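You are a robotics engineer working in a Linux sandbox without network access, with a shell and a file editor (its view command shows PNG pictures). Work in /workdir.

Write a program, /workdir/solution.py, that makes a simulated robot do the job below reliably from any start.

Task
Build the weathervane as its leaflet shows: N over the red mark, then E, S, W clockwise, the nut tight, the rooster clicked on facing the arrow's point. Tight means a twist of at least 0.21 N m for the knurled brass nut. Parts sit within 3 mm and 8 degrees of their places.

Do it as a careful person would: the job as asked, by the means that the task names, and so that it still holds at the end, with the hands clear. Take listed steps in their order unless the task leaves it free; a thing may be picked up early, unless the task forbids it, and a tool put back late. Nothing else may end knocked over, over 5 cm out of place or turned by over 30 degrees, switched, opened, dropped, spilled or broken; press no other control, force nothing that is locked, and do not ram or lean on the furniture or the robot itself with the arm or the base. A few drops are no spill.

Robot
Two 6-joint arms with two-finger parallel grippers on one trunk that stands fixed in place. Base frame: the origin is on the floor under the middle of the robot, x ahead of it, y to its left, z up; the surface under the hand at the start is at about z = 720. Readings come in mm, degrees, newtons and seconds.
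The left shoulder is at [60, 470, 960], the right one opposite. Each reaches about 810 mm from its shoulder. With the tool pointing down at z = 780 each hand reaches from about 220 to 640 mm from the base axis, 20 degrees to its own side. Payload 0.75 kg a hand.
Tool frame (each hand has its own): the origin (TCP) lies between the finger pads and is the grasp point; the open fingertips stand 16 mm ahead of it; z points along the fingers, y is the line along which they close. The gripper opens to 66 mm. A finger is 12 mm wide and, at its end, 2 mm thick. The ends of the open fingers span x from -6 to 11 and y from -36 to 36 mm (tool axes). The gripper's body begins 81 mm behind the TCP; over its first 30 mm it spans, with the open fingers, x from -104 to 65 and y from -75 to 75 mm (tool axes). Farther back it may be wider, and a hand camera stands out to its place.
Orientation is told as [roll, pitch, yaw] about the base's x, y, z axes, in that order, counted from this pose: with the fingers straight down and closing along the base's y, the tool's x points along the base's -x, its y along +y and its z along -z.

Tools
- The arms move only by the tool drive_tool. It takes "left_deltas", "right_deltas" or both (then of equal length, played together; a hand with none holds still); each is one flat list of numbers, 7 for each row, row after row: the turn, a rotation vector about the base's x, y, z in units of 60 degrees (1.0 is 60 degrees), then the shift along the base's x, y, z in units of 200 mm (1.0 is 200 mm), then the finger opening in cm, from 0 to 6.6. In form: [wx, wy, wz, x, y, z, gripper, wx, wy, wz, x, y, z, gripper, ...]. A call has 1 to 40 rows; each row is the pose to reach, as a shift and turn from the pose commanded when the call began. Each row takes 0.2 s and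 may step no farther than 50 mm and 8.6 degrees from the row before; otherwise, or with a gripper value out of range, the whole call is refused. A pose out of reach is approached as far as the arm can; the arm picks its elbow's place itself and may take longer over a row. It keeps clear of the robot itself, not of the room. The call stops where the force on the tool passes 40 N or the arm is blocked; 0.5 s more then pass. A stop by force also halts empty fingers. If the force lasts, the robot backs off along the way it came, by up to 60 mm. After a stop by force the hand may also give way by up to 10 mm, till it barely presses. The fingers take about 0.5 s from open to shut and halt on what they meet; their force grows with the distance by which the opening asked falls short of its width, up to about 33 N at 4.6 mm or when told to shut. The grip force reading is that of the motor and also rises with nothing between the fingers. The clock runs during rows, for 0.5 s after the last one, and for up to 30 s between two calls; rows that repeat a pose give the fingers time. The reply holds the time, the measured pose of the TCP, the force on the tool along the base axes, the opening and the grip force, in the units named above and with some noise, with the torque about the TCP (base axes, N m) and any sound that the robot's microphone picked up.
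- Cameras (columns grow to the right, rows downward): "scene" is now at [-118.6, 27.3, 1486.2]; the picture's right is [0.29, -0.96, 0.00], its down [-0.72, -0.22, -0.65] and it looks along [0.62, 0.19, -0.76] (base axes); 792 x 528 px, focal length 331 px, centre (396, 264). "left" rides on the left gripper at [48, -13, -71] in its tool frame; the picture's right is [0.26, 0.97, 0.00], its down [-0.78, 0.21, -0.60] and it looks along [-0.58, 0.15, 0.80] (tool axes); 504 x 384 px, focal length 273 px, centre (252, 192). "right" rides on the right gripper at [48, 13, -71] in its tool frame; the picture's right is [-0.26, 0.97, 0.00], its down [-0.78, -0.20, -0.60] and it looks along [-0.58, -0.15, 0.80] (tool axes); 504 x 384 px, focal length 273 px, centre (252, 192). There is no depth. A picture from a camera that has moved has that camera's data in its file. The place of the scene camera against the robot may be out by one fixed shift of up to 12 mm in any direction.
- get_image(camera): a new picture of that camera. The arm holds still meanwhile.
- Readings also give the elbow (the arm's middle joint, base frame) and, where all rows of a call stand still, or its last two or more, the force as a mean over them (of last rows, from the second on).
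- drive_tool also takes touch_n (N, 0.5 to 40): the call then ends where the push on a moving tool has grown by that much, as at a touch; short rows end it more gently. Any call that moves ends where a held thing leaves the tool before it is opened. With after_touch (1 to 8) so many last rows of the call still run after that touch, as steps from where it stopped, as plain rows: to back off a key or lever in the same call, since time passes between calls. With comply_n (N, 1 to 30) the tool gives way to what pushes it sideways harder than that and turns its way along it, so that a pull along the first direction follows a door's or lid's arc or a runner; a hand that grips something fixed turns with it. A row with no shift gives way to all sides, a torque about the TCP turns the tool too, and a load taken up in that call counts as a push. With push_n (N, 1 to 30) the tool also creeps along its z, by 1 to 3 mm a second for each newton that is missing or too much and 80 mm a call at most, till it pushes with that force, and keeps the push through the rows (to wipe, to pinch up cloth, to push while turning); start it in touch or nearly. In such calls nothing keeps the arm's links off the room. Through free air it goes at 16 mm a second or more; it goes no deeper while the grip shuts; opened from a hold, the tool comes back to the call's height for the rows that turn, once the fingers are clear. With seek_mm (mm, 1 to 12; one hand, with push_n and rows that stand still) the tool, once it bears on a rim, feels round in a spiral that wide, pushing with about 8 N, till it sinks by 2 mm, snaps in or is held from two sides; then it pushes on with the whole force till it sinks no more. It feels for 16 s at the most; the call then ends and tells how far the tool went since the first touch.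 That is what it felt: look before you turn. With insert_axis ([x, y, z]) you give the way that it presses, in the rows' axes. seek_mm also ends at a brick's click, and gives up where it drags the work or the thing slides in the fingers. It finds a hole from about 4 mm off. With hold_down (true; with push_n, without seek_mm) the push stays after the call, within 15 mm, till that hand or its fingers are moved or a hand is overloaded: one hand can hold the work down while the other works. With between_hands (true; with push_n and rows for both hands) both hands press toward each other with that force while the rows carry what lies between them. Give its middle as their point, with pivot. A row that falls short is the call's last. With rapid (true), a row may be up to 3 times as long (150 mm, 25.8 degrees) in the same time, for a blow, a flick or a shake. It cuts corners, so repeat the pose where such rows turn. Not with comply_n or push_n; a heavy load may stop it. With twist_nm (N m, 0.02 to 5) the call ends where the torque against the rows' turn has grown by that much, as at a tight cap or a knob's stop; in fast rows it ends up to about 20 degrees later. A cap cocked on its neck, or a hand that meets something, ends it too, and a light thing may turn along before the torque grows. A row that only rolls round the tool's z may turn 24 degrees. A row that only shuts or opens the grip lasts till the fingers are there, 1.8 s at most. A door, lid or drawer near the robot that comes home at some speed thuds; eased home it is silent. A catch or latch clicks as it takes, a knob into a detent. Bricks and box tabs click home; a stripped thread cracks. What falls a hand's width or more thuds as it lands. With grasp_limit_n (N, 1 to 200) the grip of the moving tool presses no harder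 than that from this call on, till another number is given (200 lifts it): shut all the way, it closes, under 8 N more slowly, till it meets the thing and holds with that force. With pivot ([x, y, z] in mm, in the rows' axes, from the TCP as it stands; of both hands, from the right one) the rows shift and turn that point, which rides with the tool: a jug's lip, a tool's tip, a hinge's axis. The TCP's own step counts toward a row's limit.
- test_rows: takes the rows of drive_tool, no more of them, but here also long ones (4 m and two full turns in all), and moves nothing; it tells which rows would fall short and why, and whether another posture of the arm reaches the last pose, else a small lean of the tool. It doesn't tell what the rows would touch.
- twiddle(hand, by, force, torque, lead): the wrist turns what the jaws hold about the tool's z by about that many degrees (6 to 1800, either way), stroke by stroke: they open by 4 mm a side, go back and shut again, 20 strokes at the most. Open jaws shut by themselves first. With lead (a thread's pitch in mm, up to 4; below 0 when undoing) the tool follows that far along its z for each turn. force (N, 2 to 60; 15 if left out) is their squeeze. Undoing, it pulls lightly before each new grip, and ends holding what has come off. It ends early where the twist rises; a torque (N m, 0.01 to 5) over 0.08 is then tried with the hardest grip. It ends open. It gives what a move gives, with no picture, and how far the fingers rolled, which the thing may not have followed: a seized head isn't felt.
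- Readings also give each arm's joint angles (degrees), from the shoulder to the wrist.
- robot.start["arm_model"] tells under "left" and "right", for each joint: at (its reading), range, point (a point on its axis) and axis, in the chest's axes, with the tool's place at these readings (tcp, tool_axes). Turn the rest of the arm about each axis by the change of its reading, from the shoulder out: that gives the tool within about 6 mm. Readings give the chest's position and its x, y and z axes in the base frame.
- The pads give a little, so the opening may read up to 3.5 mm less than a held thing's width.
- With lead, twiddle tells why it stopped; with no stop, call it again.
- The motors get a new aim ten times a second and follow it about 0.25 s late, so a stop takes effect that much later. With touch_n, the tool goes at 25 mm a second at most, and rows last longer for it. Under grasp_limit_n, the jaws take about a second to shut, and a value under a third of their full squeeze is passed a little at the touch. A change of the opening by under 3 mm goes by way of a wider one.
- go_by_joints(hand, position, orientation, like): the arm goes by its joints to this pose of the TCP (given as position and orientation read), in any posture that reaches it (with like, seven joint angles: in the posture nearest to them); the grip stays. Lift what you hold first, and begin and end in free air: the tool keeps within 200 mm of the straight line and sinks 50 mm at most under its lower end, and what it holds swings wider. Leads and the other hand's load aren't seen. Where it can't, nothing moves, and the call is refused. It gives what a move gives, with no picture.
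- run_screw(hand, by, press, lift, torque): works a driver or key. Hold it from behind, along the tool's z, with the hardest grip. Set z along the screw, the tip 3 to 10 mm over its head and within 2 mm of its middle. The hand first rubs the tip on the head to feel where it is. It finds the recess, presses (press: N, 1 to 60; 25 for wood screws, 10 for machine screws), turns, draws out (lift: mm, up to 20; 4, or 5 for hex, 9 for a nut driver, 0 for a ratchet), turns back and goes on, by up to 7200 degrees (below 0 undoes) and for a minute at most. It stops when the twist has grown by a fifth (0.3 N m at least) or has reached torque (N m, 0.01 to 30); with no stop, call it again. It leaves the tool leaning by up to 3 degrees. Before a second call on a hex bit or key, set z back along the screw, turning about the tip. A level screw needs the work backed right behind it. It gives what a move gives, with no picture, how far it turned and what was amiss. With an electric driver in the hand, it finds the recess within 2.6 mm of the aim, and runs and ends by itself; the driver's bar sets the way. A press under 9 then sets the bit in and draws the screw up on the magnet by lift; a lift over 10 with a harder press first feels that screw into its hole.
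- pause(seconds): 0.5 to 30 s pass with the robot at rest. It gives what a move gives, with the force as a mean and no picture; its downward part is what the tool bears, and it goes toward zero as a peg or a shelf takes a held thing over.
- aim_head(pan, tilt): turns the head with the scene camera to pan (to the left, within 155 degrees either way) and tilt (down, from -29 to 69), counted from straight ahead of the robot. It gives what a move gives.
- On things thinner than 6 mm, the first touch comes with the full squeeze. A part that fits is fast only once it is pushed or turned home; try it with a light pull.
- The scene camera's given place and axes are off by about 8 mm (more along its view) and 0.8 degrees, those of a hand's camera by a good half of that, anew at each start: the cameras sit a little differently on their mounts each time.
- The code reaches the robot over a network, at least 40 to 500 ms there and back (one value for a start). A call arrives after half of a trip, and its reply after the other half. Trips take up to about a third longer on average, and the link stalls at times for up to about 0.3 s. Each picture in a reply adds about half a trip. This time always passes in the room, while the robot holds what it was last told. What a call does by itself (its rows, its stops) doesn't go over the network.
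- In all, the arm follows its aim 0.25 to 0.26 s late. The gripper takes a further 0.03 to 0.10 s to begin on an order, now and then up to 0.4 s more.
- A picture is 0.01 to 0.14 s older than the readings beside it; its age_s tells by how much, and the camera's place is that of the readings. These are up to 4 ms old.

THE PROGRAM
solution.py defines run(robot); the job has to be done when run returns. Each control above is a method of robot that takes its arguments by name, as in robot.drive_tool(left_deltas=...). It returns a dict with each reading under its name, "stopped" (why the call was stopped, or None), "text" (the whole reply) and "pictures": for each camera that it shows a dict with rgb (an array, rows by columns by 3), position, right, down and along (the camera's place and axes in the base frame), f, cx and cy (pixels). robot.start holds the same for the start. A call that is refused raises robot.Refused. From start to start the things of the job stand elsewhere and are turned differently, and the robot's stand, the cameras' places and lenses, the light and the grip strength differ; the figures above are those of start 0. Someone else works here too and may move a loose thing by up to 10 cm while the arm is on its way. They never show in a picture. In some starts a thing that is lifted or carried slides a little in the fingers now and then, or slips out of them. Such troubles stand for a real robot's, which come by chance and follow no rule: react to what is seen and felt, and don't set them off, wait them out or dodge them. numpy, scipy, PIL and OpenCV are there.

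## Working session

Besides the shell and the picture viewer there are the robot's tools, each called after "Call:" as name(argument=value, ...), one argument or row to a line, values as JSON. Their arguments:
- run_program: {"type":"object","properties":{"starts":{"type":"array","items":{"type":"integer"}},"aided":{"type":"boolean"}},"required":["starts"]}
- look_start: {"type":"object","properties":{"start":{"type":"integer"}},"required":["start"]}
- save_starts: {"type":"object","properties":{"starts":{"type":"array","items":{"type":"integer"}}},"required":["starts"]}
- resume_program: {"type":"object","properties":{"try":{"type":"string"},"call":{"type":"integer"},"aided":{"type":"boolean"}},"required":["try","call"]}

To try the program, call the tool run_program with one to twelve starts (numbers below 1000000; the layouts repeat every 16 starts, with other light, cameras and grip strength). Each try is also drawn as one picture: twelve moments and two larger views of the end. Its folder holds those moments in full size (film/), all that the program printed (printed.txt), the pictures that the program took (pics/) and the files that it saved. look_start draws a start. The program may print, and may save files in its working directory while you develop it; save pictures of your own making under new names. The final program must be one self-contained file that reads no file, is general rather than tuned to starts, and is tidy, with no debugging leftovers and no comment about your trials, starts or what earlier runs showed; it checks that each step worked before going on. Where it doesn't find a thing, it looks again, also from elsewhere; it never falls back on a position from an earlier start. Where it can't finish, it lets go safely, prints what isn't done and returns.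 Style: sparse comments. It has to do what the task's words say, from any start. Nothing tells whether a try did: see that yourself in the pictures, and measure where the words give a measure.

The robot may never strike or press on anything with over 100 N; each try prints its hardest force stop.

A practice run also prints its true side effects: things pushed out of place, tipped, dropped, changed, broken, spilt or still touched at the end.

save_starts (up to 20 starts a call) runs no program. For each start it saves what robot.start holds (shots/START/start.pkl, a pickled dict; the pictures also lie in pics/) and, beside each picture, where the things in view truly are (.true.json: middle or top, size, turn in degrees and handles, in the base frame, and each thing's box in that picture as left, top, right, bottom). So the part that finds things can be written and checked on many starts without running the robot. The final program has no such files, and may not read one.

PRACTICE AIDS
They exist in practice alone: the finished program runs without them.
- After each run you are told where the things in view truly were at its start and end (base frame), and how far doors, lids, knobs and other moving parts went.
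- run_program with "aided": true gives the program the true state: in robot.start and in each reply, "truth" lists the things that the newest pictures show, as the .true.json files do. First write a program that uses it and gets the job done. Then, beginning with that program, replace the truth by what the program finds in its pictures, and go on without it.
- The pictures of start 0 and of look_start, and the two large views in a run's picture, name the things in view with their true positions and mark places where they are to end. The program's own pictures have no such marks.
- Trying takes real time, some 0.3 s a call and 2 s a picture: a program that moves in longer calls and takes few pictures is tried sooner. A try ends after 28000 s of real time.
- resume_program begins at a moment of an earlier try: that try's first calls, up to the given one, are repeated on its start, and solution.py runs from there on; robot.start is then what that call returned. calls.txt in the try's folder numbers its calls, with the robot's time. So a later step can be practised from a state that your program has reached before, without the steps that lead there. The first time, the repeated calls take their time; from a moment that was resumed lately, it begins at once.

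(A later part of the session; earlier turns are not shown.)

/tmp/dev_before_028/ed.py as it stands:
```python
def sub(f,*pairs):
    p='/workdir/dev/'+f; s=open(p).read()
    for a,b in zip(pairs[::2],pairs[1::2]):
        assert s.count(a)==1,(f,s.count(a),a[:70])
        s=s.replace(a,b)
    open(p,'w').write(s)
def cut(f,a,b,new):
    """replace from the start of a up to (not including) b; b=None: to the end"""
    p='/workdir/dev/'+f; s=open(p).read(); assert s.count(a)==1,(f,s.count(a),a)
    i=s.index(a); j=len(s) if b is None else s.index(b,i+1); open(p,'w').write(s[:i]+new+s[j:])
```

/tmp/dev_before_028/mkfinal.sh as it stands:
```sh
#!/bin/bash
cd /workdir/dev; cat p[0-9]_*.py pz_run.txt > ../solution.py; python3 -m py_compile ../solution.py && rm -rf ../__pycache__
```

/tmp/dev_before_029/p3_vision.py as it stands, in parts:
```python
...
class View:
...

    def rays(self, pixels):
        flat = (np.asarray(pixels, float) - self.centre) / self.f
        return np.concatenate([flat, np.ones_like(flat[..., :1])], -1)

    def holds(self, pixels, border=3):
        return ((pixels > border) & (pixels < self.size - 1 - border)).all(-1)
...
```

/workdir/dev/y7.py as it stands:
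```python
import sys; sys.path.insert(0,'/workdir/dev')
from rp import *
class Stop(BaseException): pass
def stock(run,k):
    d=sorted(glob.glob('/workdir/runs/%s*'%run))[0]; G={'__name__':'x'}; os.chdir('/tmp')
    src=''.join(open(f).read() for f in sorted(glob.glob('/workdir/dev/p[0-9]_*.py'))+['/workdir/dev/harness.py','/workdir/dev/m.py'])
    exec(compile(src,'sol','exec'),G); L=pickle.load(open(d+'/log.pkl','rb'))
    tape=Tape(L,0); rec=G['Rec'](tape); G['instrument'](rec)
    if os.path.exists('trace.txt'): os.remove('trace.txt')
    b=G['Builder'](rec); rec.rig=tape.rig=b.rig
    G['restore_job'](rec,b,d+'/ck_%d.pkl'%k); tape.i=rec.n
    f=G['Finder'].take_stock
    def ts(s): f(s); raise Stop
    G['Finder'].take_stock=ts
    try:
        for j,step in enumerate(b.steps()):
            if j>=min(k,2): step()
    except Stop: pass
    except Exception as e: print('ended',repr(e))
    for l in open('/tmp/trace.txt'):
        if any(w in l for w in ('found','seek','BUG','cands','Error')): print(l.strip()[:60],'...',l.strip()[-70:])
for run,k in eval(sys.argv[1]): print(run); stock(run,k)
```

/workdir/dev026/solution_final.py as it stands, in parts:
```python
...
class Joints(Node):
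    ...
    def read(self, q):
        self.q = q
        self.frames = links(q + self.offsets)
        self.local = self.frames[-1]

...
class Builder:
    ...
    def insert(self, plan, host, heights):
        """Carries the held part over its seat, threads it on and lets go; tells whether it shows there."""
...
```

```bash
cd /workdir/dev; python3 - <<'EOF'
import sys; sys.path.insert(0,'/workdir/dev')
from ed import sub
sub('p3_vision.py','''    def rays(self, pixels):
        flat = (np.asarray(pixels, float) - self.centre) / self.f
        return np.concatenate([flat, np.ones_like(flat[..., :1])], -1)

''','')
EOF
timeout 500 python3 y7.py "[('028_start119',4),('028_start117',3)]" 2>&1 | tail -14; ./mkfinal.sh; cd ..; mkdir -p dev029; cp dev/p[0-9]_*.py dev029/; cp solution.py dev029/solution_final.py; python3 - <<'EOF'
import ast,builtins
src=open('/workdir/solution.py').read()
G={}; exec(compile(src,'s','exec'),G)
import symtable
def walk(t):
    for s in t.get_symbols():
        if s.is_global() and s.is_referenced() and s.get_name() not in G and not hasattr(builtins,s.get_name()): print('undefined',t.get_name(),s.get_name())
    for c in t.get_children(): walk(c)
walk(symtable.symtable(src,'s','exec')); print('ok')
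EOF
```

```text
[179 423s 9r]   cands large ball propped 12 [(22, 1, -146, 1 ... (22, 1, -146, 15, 69), (21, -18, -147, 12, 70), (20, 73, -63, 15, 72)]
[190 455s 11r]   cands large ball  16 [(12, 41, -151, 2, 66) ... [(12, 41, -151, 2, 66), (11, -19, -151, 2, 67), (11, 22, -150, 2, 66)]
[190 455s 12r]   cands large ball tumbled 16 [(0, 135, -49,  ... [(0, 135, -49, 20, 78), (0, 135, -21, 26, 103), (0, 133, -49, 21, 78)]
[190 455s 13r]   cands large ball propped 16 [(21, -11, -105 ... 21, -11, -105, 41, 77), (19, -78, -62, 18, 58), (19, 6, -104, 42, 76)]
[194 467s 15r]   cands large ball  18 [(14, -129, -152, -1,  ... (14, -129, -152, -1, 88), (10, 23, -151, 2, 66), (9, 41, -151, 2, 68)]
[194 467s 16r]   cands large ball tumbled 18 [(9, 150, -32,  ...  [(9, 150, -32, 13, 71), (8, 123, -29, 21, 107), (7, -68, -64, 6, 52)]
[194 467s 18r]   cands large ball propped 18 [(20, -67, -78, ... 0, -67, -78, 16, 62), (19, -69, -81, 22, 65), (16, -12, -102, 15, 68)]
[198 479s 20r]   cands large ball  20 [(78, -79, 134, 9, 1), ... 0 [(78, -79, 134, 9, 1), (29, -12, -57, 175, 4), (23, 89, 248, -6, 8)]
[198 479s 20r]  found large ball R.lar:- R.lar:- R.lar:75 R. ... - L.lar:90 L.lar:85 L.lar:88 L.lar:89 err [ 1. -1.  0.] yaw 0 lean 0/0
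028_start117
Setback: the roof slipped out of the left hand
[140 362s 7r]  seek roof lar:59/498 cro:66/3642 sma:69/655 n ... /2436 roof true [592.0, 256.0, 737.0] yaw 90.0 tilt 0 z [720.0, 754.0]
[140 362s 7r]   cands roof  10 [(66, -240, 180, -2, 2), (66, ... 66, -240, 180, -2, 2), (66, -241, 179, -1, 1), (48, -109, 228, -2, 2)]
[151 393s 8r]  found roof L.roo:- L.roo:77 L.roo:77 L.roo:-  ... 66 L.roo:72 L.roo:76 R.roo:- L.roo:- err [ 3. -1.  0.] yaw -1 lean 1/0
undefined top turn
undefined top z
undefined top side
undefined top bearing
undefined top tilt
undefined top roll
undefined top x
undefined top name
undefined top facing
undefined top k
undefined top a
undefined top b
ok
```

Call:
run_program(
  starts=[63,64,65,66,67,68,69,70,71,72,73,74],
  aided=false,
)

```text
start 63: the program ran to its end; ended at 1238 s after 610 calls; force stops 0; side effects: none; picture: runs/029_start63/film.png
truly, at the start (base frame, mm): weathervane base middle [445.0, 177.0, 831.0], turned -45.0 degrees; louvred cupola middle [375.0, 305.0, 755.0], turned 47.0 degrees; copper roof middle [301.0, 343.0, 746.0], turned -45.0 degrees; large copper ball middle [390.0, -62.0, 743.0], turned 175.0 degrees; compass cross middle [240.0, 212.0, 737.0], turned -45.0 degrees; small copper ball middle [553.0, -115.0, 732.0], turned -26.0 degrees; north letter middle [419.0, -33.0, 754.0], turned -45.0 degrees; east letter middle [513.0, -39.0, 754.0], turned -45.0 degrees; south letter middle [469.0, -83.0, 754.0], turned -45.0 degrees; west letter middle [463.0, 11.0, 754.0], turned -45.0 degrees; vane arrow middle [583.0, 88.0, 746.0], turned -45.0 degrees; knurled brass nut middle [310.0, 129.0, 736.0], turned 119.0 degrees; painted rooster middle [537.0, 43.0, 777.0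], turned -45.0 degrees; grey parts board middle [396.0, 127.0, 730.0], turned -45.0 degrees
truly, at the end (base frame, mm): weathervane base middle [412.0, 171.0, 831.0], turned -104.0 degrees; louvred cupola middle [412.0, 171.0, 775.0], turned -104.0 degrees; copper roof middle [412.0, 171.0, 818.0], turned -14.0 degrees; large copper ball middle [413.0, 171.0, 849.0], turned 66.0 degrees; compass cross middle [413.0, 171.0, 871.0], turned -14.0 degrees; small copper ball middle [413.0, 170.0, 889.0], turned 30.0 degrees; north letter middle [349.0, 187.0, 892.0], turned -15.0 degrees; east letter middle [428.0, 235.0, 892.0], turned -103.0 degrees; south letter middle [477.0, 155.0, 892.0], turned -13.0 degrees; west letter middle [397.0, 107.0, 892.0], turned -104.0 degrees; vane arrow middle [412.0, 171.0, 934.0], turned -103.0 degrees; knurled brass nut middle [412.0, 171.0, 906.0], turned 41.0 degrees; painted rooster middle [412.0, 173.0, 989.0], turned -104.0 degrees; long-staffed vintage flag cloth middle [155.0, 656.0, 1067.0]; single flag base middle [470.0, 364.0, 741.0], turned -45.0 degrees
truly, parts that move: table tool drawer slides from 0 (shut) to 300 (open) mm: 0 at the start, 0 to 0 on the way, 0 at the end

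start 64: the program ran to its end; ended at 1530 s after 649 calls; force stops 0; side effects: none; picture: runs/029_start64/film.png
truly, at the start (base frame, mm): weathervane base middle [490.0, 10.0, 831.0], turned -90.0 degrees; louvred cupola middle [555.0, 114.0, 755.0], turned 0.0 degrees; copper roof middle [555.0, 253.0, 746.0], turned -91.0 degrees; large copper ball middle [504.0, 182.0, 743.0], turned -177.0 degrees; compass cross middle [370.0, 180.0, 737.0], turned -90.0 degrees; small copper ball middle [267.0, -187.0, 730.0], turned -33.0 degrees; north letter middle [323.0, -120.0, 754.0], turned -90.0 degrees; east letter middle [385.0, -190.0, 754.0], turned -90.0 degrees; south letter middle [323.0, -190.0, 754.0], turned -90.0 degrees; west letter middle [385.0, -120.0, 754.0], turned -90.0 degrees; vane arrow middle [519.0, -204.0, 746.0], turned 76.0 degrees; knurled brass nut middle [351.0, -69.0, 736.0], turned -78.0 degrees; painted rooster middle [460.0, -149.0, 777.0], turned -90.0 degrees; grey parts board middle [420.0, 10.0, 730.0], turned -90.0 degrees; single flag base middle [640.0, 125.0, 741.0], turned -90.0 degrees
truly, at the end (base frame, mm): weathervane base middle [357.0, 14.0, 831.0], turned -76.0 degrees; louvred cupola middle [357.0, 13.0, 775.0], turned 15.0 degrees; copper roof middle [357.0, 13.0, 818.0], turned 15.0 degrees; large copper ball middle [357.0, 14.0, 849.0], turned 127.0 degrees; compass cross middle [357.0, 13.0, 871.0], turned -76.0 degrees; small copper ball middle [357.0, 14.0, 889.0], turned -116.0 degrees; north letter middle [293.0, -2.0, 892.0], turned 14.0 degrees; east letter middle [341.0, 77.0, 892.0], turned -76.0 degrees; south letter middle [421.0, 29.0, 892.0], turned 14.0 degrees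; west letter middle [373.0, -51.0, 892.0], turned -76.0 degrees; vane arrow middle [357.0, 13.0, 934.0], turned -80.0 degrees; knurled brass nut middle [357.0, 14.0, 906.0], turned 172.0 degrees; painted rooster middle [355.0, 17.0, 988.0], turned -77.0 degrees; long-staffed vintage flag cloth middle [624.0, 555.0, 1067.0]
truly, parts that move: table tool drawer slides from 0 (shut) to 300 (open) mm: 0 at the start, 0 to 0 on the way, 0 at the end

start 65: the program ran to its end; ended at 1398 s after 633 calls; force stops 0; side effects: none; picture: runs/029_start65/film.png
truly, at the start (base frame, mm): weathervane base middle [488.0, 11.0, 831.0], turned -90.0 degrees; louvred cupola middle [544.0, 114.0, 755.0], turned 11.0 degrees; copper roof middle [502.0, 231.0, 746.0], turned -90.0 degrees; large copper ball middle [283.0, -11.0, 743.0], turned -15.0 degrees; compass cross middle [367.0, 180.0, 737.0], turned -90.0 degrees; small copper ball middle [369.0, -72.0, 739.0], turned 105.0 degrees; north letter middle [321.0, -120.0, 754.0], turned -90.0 degrees; east letter middle [383.0, -190.0, 754.0], turned -90.0 degrees; south letter middle [321.0, -190.0, 754.0], turned -90.0 degrees; west letter middle [383.0, -120.0, 754.0], turned -90.0 degrees; vane arrow middle [523.0, -149.0, 746.0], turned -90.0 degrees; knurled brass nut middle [410.0, -249.0, 736.0], turned -166.0 degrees; painted rooster middle [458.0, -149.0, 777.0], turned -90.0 degrees; grey parts board middle [418.0, 11.0, 730.0], turned -90.0 degrees
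truly, at the end (base frame, mm): weathervane base middle [359.0, 48.0, 831.0], turned -150.0 degrees; louvred cupola middle [360.0, 49.0, 775.0], turned -60.0 degrees; copper roof middle [360.0, 48.0, 818.0], turned 31.0 degrees; large copper ball middle [359.0, 49.0, 849.0], turned -101.0 degrees; compass cross middle [359.0, 49.0, 871.0], turned 29.0 degrees; small copper ball middle [359.0, 49.0, 889.0], turned 39.0 degrees; north letter middle [327.0, 106.0, 892.0], turned -61.0 degrees; east letter middle [417.0, 80.0, 892.0], turned -151.0 degrees; south letter middle [392.0, -9.0, 892.0], turned -61.0 degrees; west letter middle [302.0, 17.0, 892.0], turned -151.0 degrees; vane arrow middle [359.0, 48.0, 934.0], turned -150.0 degrees; knurled brass nut middle [359.0, 48.0, 906.0], turned 143.0 degrees; painted rooster middle [361.0, 51.0, 988.0], turned -150.0 degrees; long-staffed vintage flag cloth middle [624.0, 555.0, 1067.0]
truly, parts that move: table tool drawer slides from 0 (shut) to 300 (open) mm: 0 at the start, 0 to 0 on the way, 0 at the end

start 66: the program ran to its end; ended at 1596 s after 762 calls; force stops 1, the hardest at 40 N; side effects: none; picture: runs/029_start66/film.png
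truly, at the start (base frame, mm): weathervane base middle [451.0, 165.0, 831.0], turned -45.0 degrees; louvred cupola middle [350.0, 450.0, 746.0], turned 9.0 degrees; copper roof middle [305.0, 331.0, 746.0], turned -45.0 degrees; large copper ball middle [515.0, -131.0, 743.0], turned -7.0 degrees; compass cross middle [246.0, 201.0, 737.0], turned -45.0 degrees; small copper ball middle [541.0, 326.0, 730.0], turned 36.0 degrees; north letter middle [425.0, -45.0, 754.0], turned -45.0 degrees; east letter middle [518.0, -50.0, 754.0], turned -45.0 degrees; south letter middle [474.0, -94.0, 754.0], turned -45.0 degrees; west letter middle [468.0, -1.0, 754.0], turned -45.0 degrees; vane arrow middle [589.0, 77.0, 746.0], turned -45.0 degrees; knurled brass nut middle [353.0, -10.0, 736.0], turned 50.0 degrees; painted rooster middle [542.0, 32.0, 777.0], turned -45.0 degrees; grey parts board middle [401.0, 116.0, 730.0], turned -45.0 degrees; single flag base middle [470.0, 364.0, 741.0], turned -45.0 degrees; small navy stick flag middle [464.0, 486.0, 723.0], turned -47.0 degrees
truly, at the end (base frame, mm): weathervane base middle [447.0, 152.0, 831.0], turned -17.0 degrees; louvred cupola middle [447.0, 151.0, 775.0], turned 163.0 degrees; copper roof middle [446.0, 151.0, 818.0], turned -17.0 degrees; large copper ball middle [447.0, 151.0, 849.0], turned 78.0 degrees; compass cross middle [447.0, 151.0, 871.0], turned -17.0 degrees; small copper ball middle [447.0, 152.0, 889.0], turned 15.0 degrees; north letter middle [427.0, 89.0, 892.0], turned 73.0 degrees; east letter middle [384.0, 171.0, 892.0], turned -17.0 degrees; south letter middle [467.0, 215.0, 892.0], turned 73.0 degrees; west letter middle [510.0, 131.0, 892.0], turned -18.0 degrees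; vane arrow middle [447.0, 152.0, 934.0], turned -17.0 degrees; knurled brass nut middle [447.0, 152.0, 906.0], turned -176.0 degrees; painted rooster middle [445.0, 154.0, 988.0], turned -17.0 degrees; long-staffed vintage flag cloth middle [154.0, 656.0, 1067.0]; single flag base middle [470.0, 364.0, 741.0], turned -45.0 degrees
truly, parts that move: table tool drawer slides from 0 (shut) to 300 (open) mm: 0 at the start, 0 to 0 on the way, 0 at the end
Setback: the left arm can't reach there
Setback: the base turned in the fingers
Setback: the large ball has shifted too far in the fingers

start 67: the program ran to its end; ended at 1529 s after 629 calls; force stops 0; side effects: none; picture: runs/029_start67/film.png
truly, at the start (base frame, mm): weathervane base middle [490.0, 61.0, 832.0], turned -88.0 degrees; louvred cupola middle [358.0, 13.0, 755.0], turned 27.0 degrees; copper roof middle [496.0, 278.0, 746.0], turned -88.0 degrees; large copper ball middle [370.0, 86.0, 743.0], turned -88.0 degrees; compass cross middle [366.0, 225.0, 737.0], turned -88.0 degrees; small copper ball middle [534.0, -30.0, 739.0], turned 16.0 degrees; north letter middle [328.0, -76.0, 754.0], turned -88.0 degrees; east letter middle [393.0, -143.0, 754.0], turned -88.0 degrees; south letter middle [330.0, -145.0, 754.0], turned -88.0 degrees; west letter middle [390.0, -73.0, 754.0], turned -88.0 degrees; vane arrow middle [370.0, -257.0, 737.0], turned 4.0 degrees; knurled brass nut middle [463.0, -179.0, 736.0], turned 166.0 degrees; painted rooster middle [466.0, -100.0, 777.0], turned -88.0 degrees; grey parts board middle [422.0, 57.0, 731.0], turned -88.0 degrees; single flag base middle [640.0, 125.0, 741.0], turned -90.0 degrees; long-staffed vintage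 flag cloth middle [623.0, 555.0, 1067.0]
truly, at the end (base frame, mm): weathervane base middle [342.0, 76.0, 831.0], turned -88.0 degrees; louvred cupola middle [342.0, 77.0, 775.0], turned 2.0 degrees; copper roof middle [342.0, 76.0, 818.0], turned 2.0 degrees; large copper ball middle [342.0, 76.0, 849.0], turned -129.0 degrees; compass cross middle [342.0, 76.0, 871.0], turned 91.0 degrees; small copper ball middle [342.0, 76.0, 889.0], turned -67.0 degrees; north letter middle [276.0, 75.0, 892.0], turned 0.0 degrees; east letter middle [341.0, 142.0, 892.0], turned -89.0 degrees; south letter middle [408.0, 77.0, 892.0], turned 0.0 degrees; west letter middle [344.0, 10.0, 892.0], turned -88.0 degrees; vane arrow middle [342.0, 76.0, 934.0], turned -89.0 degrees; knurled brass nut middle [342.0, 76.0, 906.0], turned 101.0 degrees; painted rooster middle [340.0, 78.0, 988.0], turned -88.0 degrees; long-staffed vintage flag cloth middle [623.0, 555.0, 1067.0]
truly, parts that move: table tool drawer slides from 0 (shut) to 300 (open) mm: 0 at the start, 0 to 0 on the way, 0 at the end

start 68: the program ran to its end; ended at 1114 s after 555 calls; force stops 0; side effects: none; picture: runs/029_start68/film.png
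truly, at the start (base frame, mm): weathervane base middle [478.0, 106.0, 831.0], turned -15.0 degrees; louvred cupola middle [306.0, 117.0, 755.0], turned -180.0 degrees; copper roof middle [536.0, 311.0, 746.0], turned 47.0 degrees; large copper ball middle [363.0, 44.0, 743.0], turned 134.0 degrees; compass cross middle [370.0, 280.0, 737.0], turned -90.0 degrees; small copper ball middle [259.0, -15.0, 730.0], turned 163.0 degrees; north letter middle [323.0, -20.0, 754.0], turned -90.0 degrees; east letter middle [385.0, -90.0, 754.0], turned -90.0 degrees; south letter middle [323.0, -90.0, 754.0], turned -90.0 degrees; west letter middle [385.0, -20.0, 754.0], turned -90.0 degrees; vane arrow middle [422.0, -76.0, 746.0], turned -93.0 degrees; knurled brass nut middle [265.0, 40.0, 727.0], turned -129.0 degrees; painted rooster middle [460.0, -49.0, 777.0], turned -90.0 degrees; grey parts board middle [420.0, 110.0, 730.0], turned -90.0 degrees; single flag base middle [640.0, 225.0, 741.0], turned -90.0 degrees
truly, at the end (base frame, mm): weathervane base middle [457.0, 166.0, 831.0], turned -31.0 degrees; louvred cupola middle [457.0, 166.0, 775.0], turned 149.0 degrees; copper roof middle [457.0, 165.0, 818.0], turned 59.0 degrees; large copper ball middle [458.0, 165.0, 849.0], turned 105.0 degrees; compass cross middle [458.0, 166.0, 871.0], turned -121.0 degrees; small copper ball middle [457.0, 165.0, 889.0], turned 142.0 degrees; north letter middle [424.0, 109.0, 892.0], turned 59.0 degrees; east letter middle [401.0, 200.0, 892.0], turned -31.0 degrees; south letter middle [492.0, 223.0, 892.0], turned 59.0 degrees; west letter middle [515.0, 132.0, 892.0], turned -31.0 degrees; vane arrow middle [457.0, 166.0, 934.0], turned -31.0 degrees; knurled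 brass nut middle [457.0, 166.0, 906.0], turned -174.0 degrees; painted rooster middle [455.0, 166.0, 989.0], turned -29.0 degrees; long-staffed vintage flag cloth middle [623.0, 655.0, 1067.0]
truly, parts that move: table tool drawer slides from 0 (shut) to 300 (open) mm: 0 at the start, 0 to 0 on the way, 0 at the end

start 69: the program ran to its end; ended at 1351 s after 602 calls; force stops 0; side effects: none; picture: runs/029_start69/film.png
truly, at the start (base frame, mm): weathervane base middle [486.0, 17.0, 831.0], turned -89.0 degrees; louvred cupola middle [505.0, 137.0, 755.0], turned -89.0 degrees; copper roof middle [589.0, 258.0, 742.0], turned 91.0 degrees; large copper ball middle [494.0, 237.0, 743.0], turned -88.0 degrees; compass cross middle [365.0, 185.0, 737.0], turned -89.0 degrees; small copper ball middle [313.0, -50.0, 739.0], turned 78.0 degrees; north letter middle [321.0, -115.0, 754.0], turned -89.0 degrees; east letter middle [383.0, -185.0, 754.0], turned -89.0 degrees; south letter middle [321.0, -185.0, 754.0], turned -89.0 degrees; west letter middle [383.0, -115.0, 754.0], turned -89.0 degrees; vane arrow middle [523.0, -143.0, 746.0], turned -89.0 degrees; knurled brass nut middle [414.0, -245.0, 736.0], turned 11.0 degrees; painted rooster middle [458.0, -143.0, 777.0], turned -89.0 degrees; grey parts board middle [416.0, 16.0, 730.0], turned -89.0 degrees; single flag base middle [640.0, 125.0, 741.0], turned -90.0 degrees
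truly, at the end (base frame, mm): weathervane base middle [390.0, 37.0, 831.0], turned -93.0 degrees; louvred cupola middle [390.0, 37.0, 775.0], turned -92.0 degrees; copper roof middle [390.0, 37.0, 818.0], turned 87.0 degrees; large copper ball middle [390.0, 37.0, 849.0], turned -161.0 degrees; compass cross middle [390.0, 37.0, 871.0], turned 177.0 degrees; small copper ball middle [391.0, 37.0, 889.0], turned -4.0 degrees; north letter middle [324.0, 40.0, 892.0], turned -3.0 degrees; east letter middle [394.0, 103.0, 892.0], turned -94.0 degrees; south letter middle [456.0, 34.0, 892.0], turned -3.0 degrees; west letter middle [387.0, -29.0, 892.0], turned -94.0 degrees; vane arrow middle [390.0, 38.0, 934.0], turned -93.0 degrees; knurled brass nut middle [390.0, 37.0, 906.0], turned -148.0 degrees; painted rooster middle [389.0, 42.0, 988.0], turned -92.0 degrees; long-staffed vintage flag cloth middle [623.0, 555.0, 1067.0]
truly, parts that move: table tool drawer slides from 0 (shut) to 300 (open) mm: 0 at the start, 0 to 0 on the way, 0 at the end

start 70: the program ran to its end; ended at 1520 s after 651 calls; force stops 0; side effects: none; picture: runs/029_start70/film.png
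truly, at the start (base frame, mm): weathervane base middle [488.0, 133.0, 832.0], turned -88.0 degrees; louvred cupola middle [503.0, 253.0, 755.0], turned -88.0 degrees; copper roof middle [584.0, 368.0, 742.0], turned 72.0 degrees; large copper ball middle [264.0, 48.0, 734.0], turned -51.0 degrees; compass cross middle [362.0, 298.0, 737.0], turned -88.0 degrees; small copper ball middle [378.0, 180.0, 739.0], turned -128.0 degrees; north letter middle [326.0, -3.0, 755.0], turned -88.0 degrees; east letter middle [390.0, -71.0, 755.0], turned -88.0 degrees; south letter middle [328.0, -73.0, 755.0], turned -88.0 degrees; west letter middle [388.0, -1.0, 754.0], turned -88.0 degrees; vane arrow middle [529.0, -26.0, 746.0], turned -88.0 degrees; knurled brass nut middle [279.0, -72.0, 732.0], turned -143.0 degrees; painted rooster middle [464.0, -27.0, 777.0], turned -88.0 degrees; grey parts board middle [418.0, 130.0, 731.0], turned -88.0 degrees; single flag base middle [640.0, 225.0, 741.0], turned -90.0 degrees
truly, at the end (base frame, mm): weathervane base middle [460.0, 113.0, 831.0], turned -115.0 degrees; louvred cupola middle [461.0, 114.0, 775.0], turned -114.0 degrees; copper roof middle [461.0, 114.0, 818.0], turned -114.0 degrees; large copper ball middle [461.0, 113.0, 849.0], turned -16.0 degrees; compass cross middle [461.0, 113.0, 871.0], turned 65.0 degrees; small copper ball middle [461.0, 113.0, 889.0], turned -162.0 degrees; north letter middle [401.0, 141.0, 892.0], turned -26.0 degrees; east letter middle [489.0, 173.0, 892.0], turned -115.0 degrees; south letter middle [521.0, 86.0, 892.0], turned -25.0 degrees; west letter middle [433.0, 53.0, 892.0], turned 65.0 degrees; vane arrow middle [460.0, 113.0, 934.0], turned -113.0 degrees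; knurled brass nut middle [460.0, 113.0, 906.0], turned -121.0 degrees; painted rooster middle [461.0, 114.0, 989.0], turned -113.0 degrees; long-staffed vintage flag cloth middle [624.0, 655.0, 1067.0]
truly, parts that move: table tool drawer slides from 0 (shut) to 300 (open) mm: 0 at the start, 0 to 0 on the way, 0 at the end
Setback: the base didn't follow the hand

start 71: the program ran to its end; ended at 1484 s after 651 calls; force stops 1, the hardest at 40 N; side effects: none; picture: runs/029_start71/film.png
truly, at the start (base frame, mm): weathervane base middle [490.0, 10.0, 831.0], turned -90.0 degrees; louvred cupola middle [507.0, 219.0, 755.0], turned 83.0 degrees; copper roof middle [604.0, 239.0, 743.0], turned 30.0 degrees; large copper ball middle [537.0, 107.0, 743.0], turned 159.0 degrees; compass cross middle [370.0, 180.0, 737.0], turned -90.0 degrees; small copper ball middle [266.0, -248.0, 730.0], turned 42.0 degrees; north letter middle [323.0, -120.0, 754.0], turned -90.0 degrees; east letter middle [385.0, -190.0, 754.0], turned -90.0 degrees; south letter middle [323.0, -190.0, 754.0], turned -90.0 degrees; west letter middle [385.0, -120.0, 754.0], turned -90.0 degrees; vane arrow middle [531.0, -177.0, 746.0], turned 94.0 degrees; knurled brass nut middle [452.0, -283.0, 727.0], turned -173.0 degrees; painted rooster middle [460.0, -149.0, 777.0], turned -90.0 degrees; grey parts board middle [420.0, 10.0, 730.0], turned -90.0 degrees
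truly, at the end (base frame, mm): weathervane base middle [385.0, 31.0, 831.0], turned -75.0 degrees; louvred cupola middle [385.0, 30.0, 775.0], turned -165.0 degrees; copper roof middle [385.0, 31.0, 818.0], turned 15.0 degrees; large copper ball middle [385.0, 30.0, 849.0], turned 85.0 degrees; compass cross middle [385.0, 31.0, 871.0], turned -166.0 degrees; small copper ball middle [385.0, 30.0, 889.0], turned -2.0 degrees; north letter middle [321.0, 14.0, 892.0], turned 15.0 degrees; east letter middle [369.0, 94.0, 892.0], turned -76.0 degrees; south letter middle [449.0, 47.0, 892.0], turned 14.0 degrees; west letter middle [402.0, -33.0, 892.0], turned -76.0 degrees; vane arrow middle [385.0, 30.0, 934.0], turned -75.0 degrees; knurled brass nut middle [385.0, 31.0, 906.0], turned 178.0 degrees; painted rooster middle [384.0, 32.0, 989.0], turned -75.0 degrees; long-staffed vintage flag cloth middle [624.0, 555.0, 1067.0]
truly, parts that move: table tool drawer slides from 0 (shut) to 300 (open) mm: 0 at the start, 0 to 0 on the way, 0 at the end

start 72: the program ran to its end; ended at 1705 s after 760 calls; force stops 1, the hardest at 40 N; side effects: none; picture: runs/029_start72/film.png
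truly, at the start (base frame, mm): weathervane base middle [481.0, 12.0, 831.0], turned -89.0 degrees; louvred cupola middle [498.0, 132.0, 755.0], turned -89.0 degrees; copper roof middle [555.0, 237.0, 745.0], turned 166.0 degrees; large copper ball middle [572.0, 135.0, 734.0], turned 172.0 degrees; compass cross middle [357.0, 179.0, 737.0], turned -89.0 degrees; small copper ball middle [495.0, -95.0, 739.0], turned -163.0 degrees; north letter middle [317.0, -122.0, 754.0], turned -89.0 degrees; east letter middle [381.0, -191.0, 754.0], turned -89.0 degrees; south letter middle [319.0, -192.0, 754.0], turned -89.0 degrees; west letter middle [379.0, -121.0, 754.0], turned -89.0 degrees; vane arrow middle [290.0, -130.0, 746.0], turned 89.0 degrees; knurled brass nut middle [356.0, 26.0, 736.0], turned -47.0 degrees; painted rooster middle [455.0, -148.0, 777.0], turned -89.0 degrees; grey parts board middle [411.0, 10.0, 730.0], turned -89.0 degrees; single flag base middle [640.0, 125.0, 741.0], turned -90.0 degrees
truly, at the end (base frame, mm): weathervane base middle [330.0, 13.0, 831.0], turned -104.0 degrees; louvred cupola middle [330.0, 12.0, 775.0], turned -103.0 degrees; copper roof middle [330.0, 13.0, 818.0], turned -103.0 degrees; large copper ball middle [329.0, 13.0, 849.0], turned 73.0 degrees; compass cross middle [330.0, 13.0, 871.0], turned 167.0 degrees; small copper ball middle [330.0, 14.0, 889.0], turned 124.0 degrees; north letter middle [265.0, 29.0, 892.0], turned -14.0 degrees; east letter middle [345.0, 78.0, 892.0], turned -103.0 degrees; south letter middle [394.0, -2.0, 892.0], turned -13.0 degrees; west letter middle [315.0, -51.0, 892.0], turned -104.0 degrees; vane arrow middle [329.0, 12.0, 934.0], turned -107.0 degrees;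 knurled brass nut middle [330.0, 13.0, 906.0], turned 143.0 degrees; painted rooster middle [329.0, 15.0, 989.0], turned -105.0 degrees; long-staffed vintage flag cloth middle [623.0, 555.0, 1067.0]
truly, parts that move: table tool drawer slides from 0 (shut) to 300 (open) mm: 0 at the start, 0 to 0 on the way, 0 at the end
Setback: the fingers didn't get the arrow
Setback: the arrow has shifted too far in the fingers

start 73: the program ran to its end; ended at 1223 s after 607 calls; force stops 0; side effects: none; picture: runs/029_start73/film.png
truly, at the start (base frame, mm): weathervane base middle [540.0, 160.0, 831.0], turned -90.0 degrees; louvred cupola middle [585.0, 283.0, 755.0], turned -179.0 degrees; copper roof middle [555.0, 380.0, 746.0], turned -90.0 degrees; large copper ball middle [331.0, -99.0, 743.0], turned 130.0 degrees; compass cross middle [420.0, 330.0, 737.0], turned -90.0 degrees; small copper ball middle [306.0, 131.0, 730.0], turned -35.0 degrees; north letter middle [373.0, 30.0, 754.0], turned -90.0 degrees; east letter middle [435.0, -40.0, 754.0], turned -90.0 degrees; south letter middle [373.0, -40.0, 754.0], turned -90.0 degrees; west letter middle [435.0, 30.0, 754.0], turned -90.0 degrees; vane arrow middle [575.0, 0.0, 746.0], turned -90.0 degrees; knurled brass nut middle [379.0, 197.0, 736.0], turned -131.0 degrees; painted rooster middle [510.0, 1.0, 777.0], turned -90.0 degrees; grey parts board middle [470.0, 160.0, 730.0], turned -90.0 degrees
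truly, at the end (base frame, mm): weathervane base middle [550.0, 258.0, 831.0], turned -77.0 degrees; louvred cupola middle [551.0, 257.0, 775.0], turned 103.0 degrees; copper roof middle [551.0, 257.0, 818.0], turned -77.0 degrees; large copper ball middle [550.0, 257.0, 849.0], turned 52.0 degrees; compass cross middle [550.0, 257.0, 871.0], turned -167.0 degrees; small copper ball middle [550.0, 257.0, 889.0], turned -111.0 degrees; north letter middle [486.0, 243.0, 892.0], turned 13.0 degrees; east letter middle [536.0, 321.0, 892.0], turned -76.0 degrees; south letter middle [615.0, 271.0, 892.0], turned 12.0 degrees; west letter middle [565.0, 193.0, 892.0], turned -77.0 degrees; vane arrow middle [551.0, 257.0, 934.0], turned -76.0 degrees; knurled brass nut middle [550.0, 258.0, 906.0], turned 114.0 degrees; painted rooster middle [551.0, 259.0, 989.0], turned -77.0 degrees
truly, parts that move: table tool drawer slides from 0 (shut) to 300 (open) mm: 0 at the start, 0 to 0 on the way, 0 at the end

start 74: the program ran to its end; ended at 1362 s after 662 calls; force stops 0; side effects: none; picture: runs/029_start74/film.png
truly, at the start (base frame, mm): weathervane base middle [449.0, 124.0, 831.0], turned 42.0 degrees; louvred cupola middle [410.0, 240.0, 755.0], turned -45.0 degrees; copper roof middle [384.0, 360.0, 745.0], turned 120.0 degrees; large copper ball middle [420.0, -123.0, 734.0], turned -55.0 degrees; compass cross middle [276.0, 177.0, 737.0], turned -45.0 degrees; small copper ball middle [574.0, 96.0, 739.0], turned 115.0 degrees; north letter middle [455.0, -69.0, 754.0], turned -45.0 degrees; east letter middle [548.0, -74.0, 754.0], turned -45.0 degrees; south letter middle [504.0, -118.0, 754.0], turned -45.0 degrees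; west letter middle [499.0, -25.0, 754.0], turned -45.0 degrees; vane arrow middle [510.0, -83.0, 746.0], turned 133.0 degrees; knurled brass nut middle [363.0, -23.0, 736.0], turned 134.0 degrees; painted rooster middle [572.0, 8.0, 777.0], turned -45.0 degrees; grey parts board middle [431.0, 92.0, 730.0], turned -45.0 degrees; single flag base middle [506.0, 329.0, 741.0], turned -45.0 degrees
truly, at the end (base frame, mm): weathervane base middle [354.0, 92.0, 831.0], turned -22.0 degrees; louvred cupola middle [354.0, 92.0, 775.0], turned 158.0 degrees; copper roof middle [354.0, 91.0, 818.0], turned -112.0 degrees; large copper ball middle [354.0, 92.0, 849.0], turned -80.0 degrees; compass cross middle [355.0, 91.0, 871.0], turned -112.0 degrees; small copper ball middle [354.0, 91.0, 889.0], turned 103.0 degrees; north letter middle [330.0, 30.0, 892.0], turned 68.0 degrees; east letter middle [294.0, 116.0, 892.0], turned -22.0 degrees; south letter middle [379.0, 152.0, 892.0], turned 68.0 degrees; west letter middle [416.0, 66.0, 892.0], turned -22.0 degrees; vane arrow middle [355.0, 91.0, 934.0], turned -22.0 degrees; knurled brass nut middle [354.0, 92.0, 906.0], turned 31.0 degrees; painted rooster middle [353.0, 92.0, 989.0], turned -22.0 degrees; long-staffed vintage flag cloth middle [190.0, 621.0, 1067.0]; long-staffed vintage flag middle [171.0, 753.0, 1012.0], turned -81.0 degrees; single flag base middle [506.0, 329.0, 741.0], turned -45.0 degrees
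truly, parts that move: table tool drawer slides from 0 (shut) to 300 (open) mm: 0 at the start, 0 to 0 on the way, 0 at the end
```

```bash
cd /workdir/runs; cmp ../solution.py ../dev029/solution_final.py && echo same; ls 029_start63 029_start63/film | tr '\n' ' '; echo; for s in $(seq 63 74); do echo "$s: $(cat 029_start$s/printed.txt | tr '\n' ';')"; done; grep -n -i -E "torque|twist" 029_start63/calls.txt | tail -4 | cut -c1-260; grep -h -i -E "stopped|force" 029_start66/calls.txt 029_start71/calls.txt 029_start72/calls.txt | cut -c1-220 | head; sed -n 300,302p 029_start63/calls.txt | cut -c1-260
```

```text
same
029_start63: calls.txt film film.png pics printed.txt solution.py  029_start63/film: 00_0s.png 01_38s.png 02_66s.png 03_137s.png 04_223s.png 05_290s.png 06_409s.png 07_507s.png 08_697s.png 09_970s.png 10_1075s.png 11_1238s.png 
63: 
64: 
65: 
66: Setback: the left arm can't reach there;Setback: the base turned in the fingers;Setback: the large ball has shifted too far in the fingers;
67: 
68: 
69: 
70: Setback: the base didn't follow the hand;
71: 
72: Setback: the fingers didn't get the arrow;Setback: the arrow has shifted too far in the fingers;
73: 
74: 
300 656.9 s drive_tool
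301 657.0 s get_image
302 657.0 s get_image
```

View /workdir/runs/029_start66/film.png

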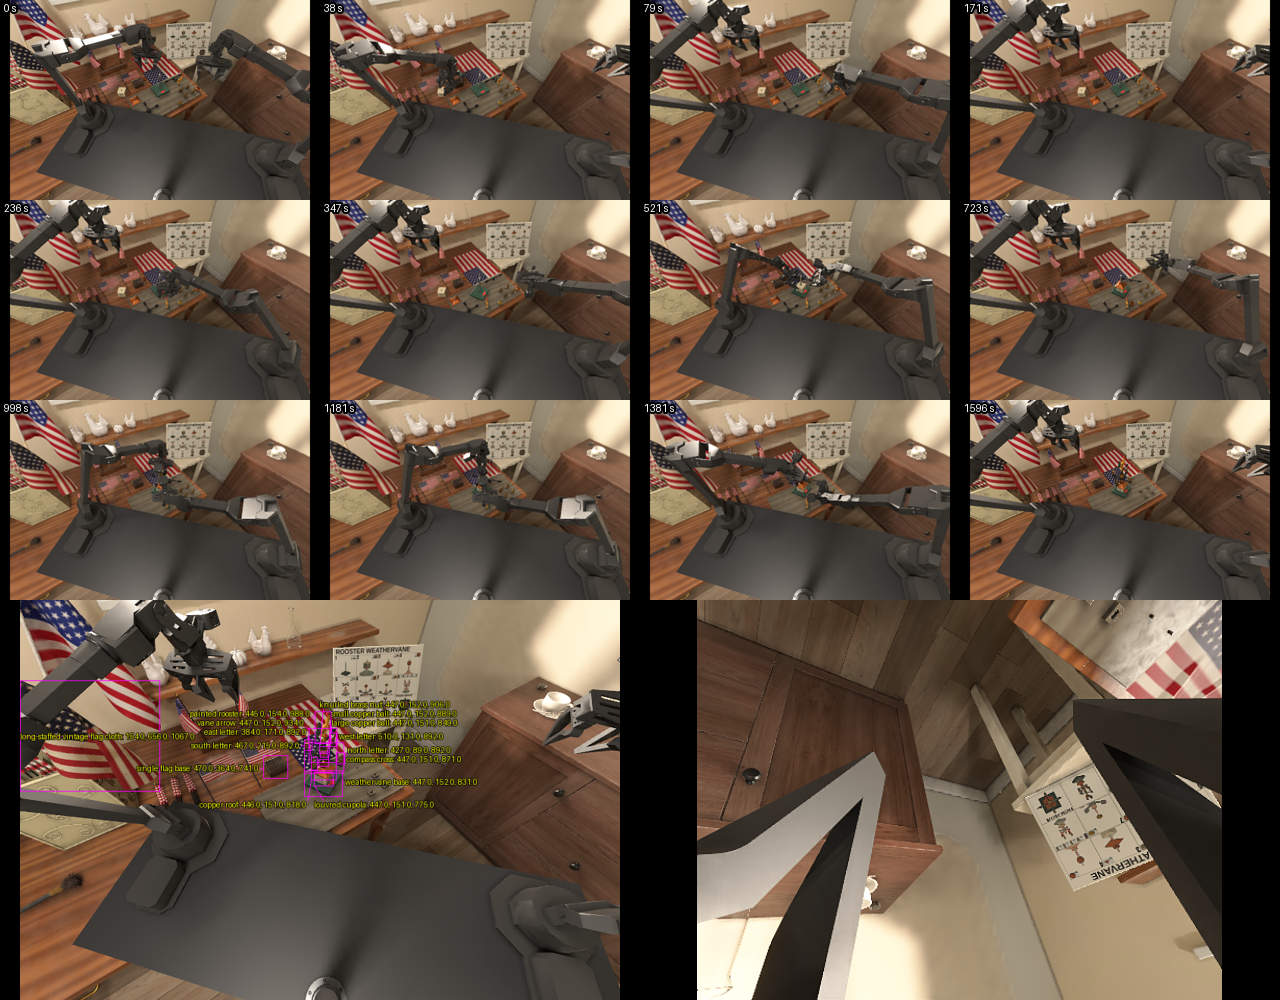

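```bash
cd /workdir/runs; ls 029_start63/pics | tail -8 | tr '\n' ' '; python3 - <<'EOF'
import glob,cv2,numpy as np
rows=[]
for s in range(63,75):
    f=sorted([p for p in glob.glob('/workdir/runs/029_start%d/pics/*.png'%s) if 'scene' not in p],key=lambda p:int(p.split('/')[-1].split('_')[0]))
    im=cv2.imread(f[-1])[20:384,90:430]
    im=cv2.resize(im,None,fx=1.2,fy=1.2); cv2.putText(im,str(s),(5,25),0,0.8,(0,255,255),2); rows.append(im)
cv2.imwrite('/workdir/pics/a.png',np.vstack([np.hstack(rows[k:k+4]) for k in (0,4,8)]))
EOF
```

```text
653_left.json 653_left.png 655_left.json 655_left.png 658_right.json 658_right.png 660_right.json 660_right.png 
```

View /workdir/pics/a.png

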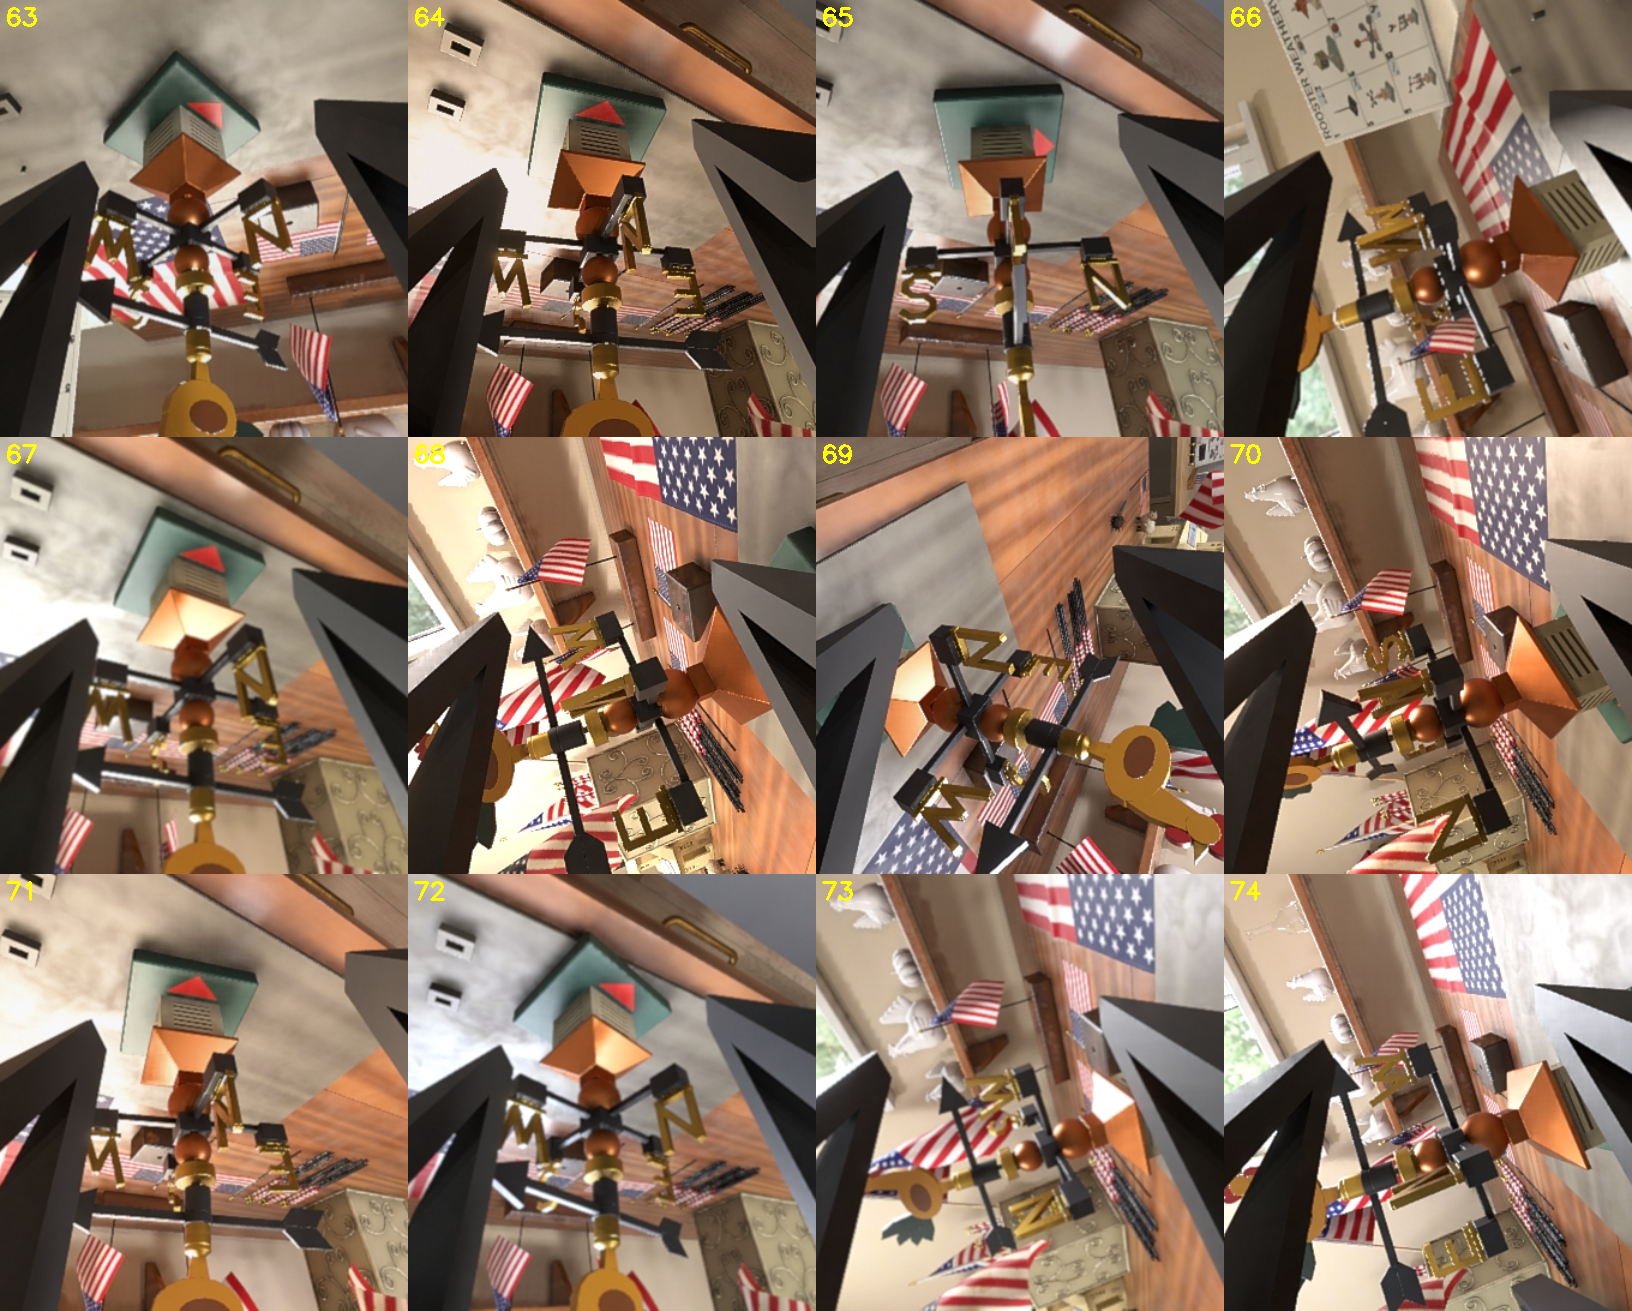

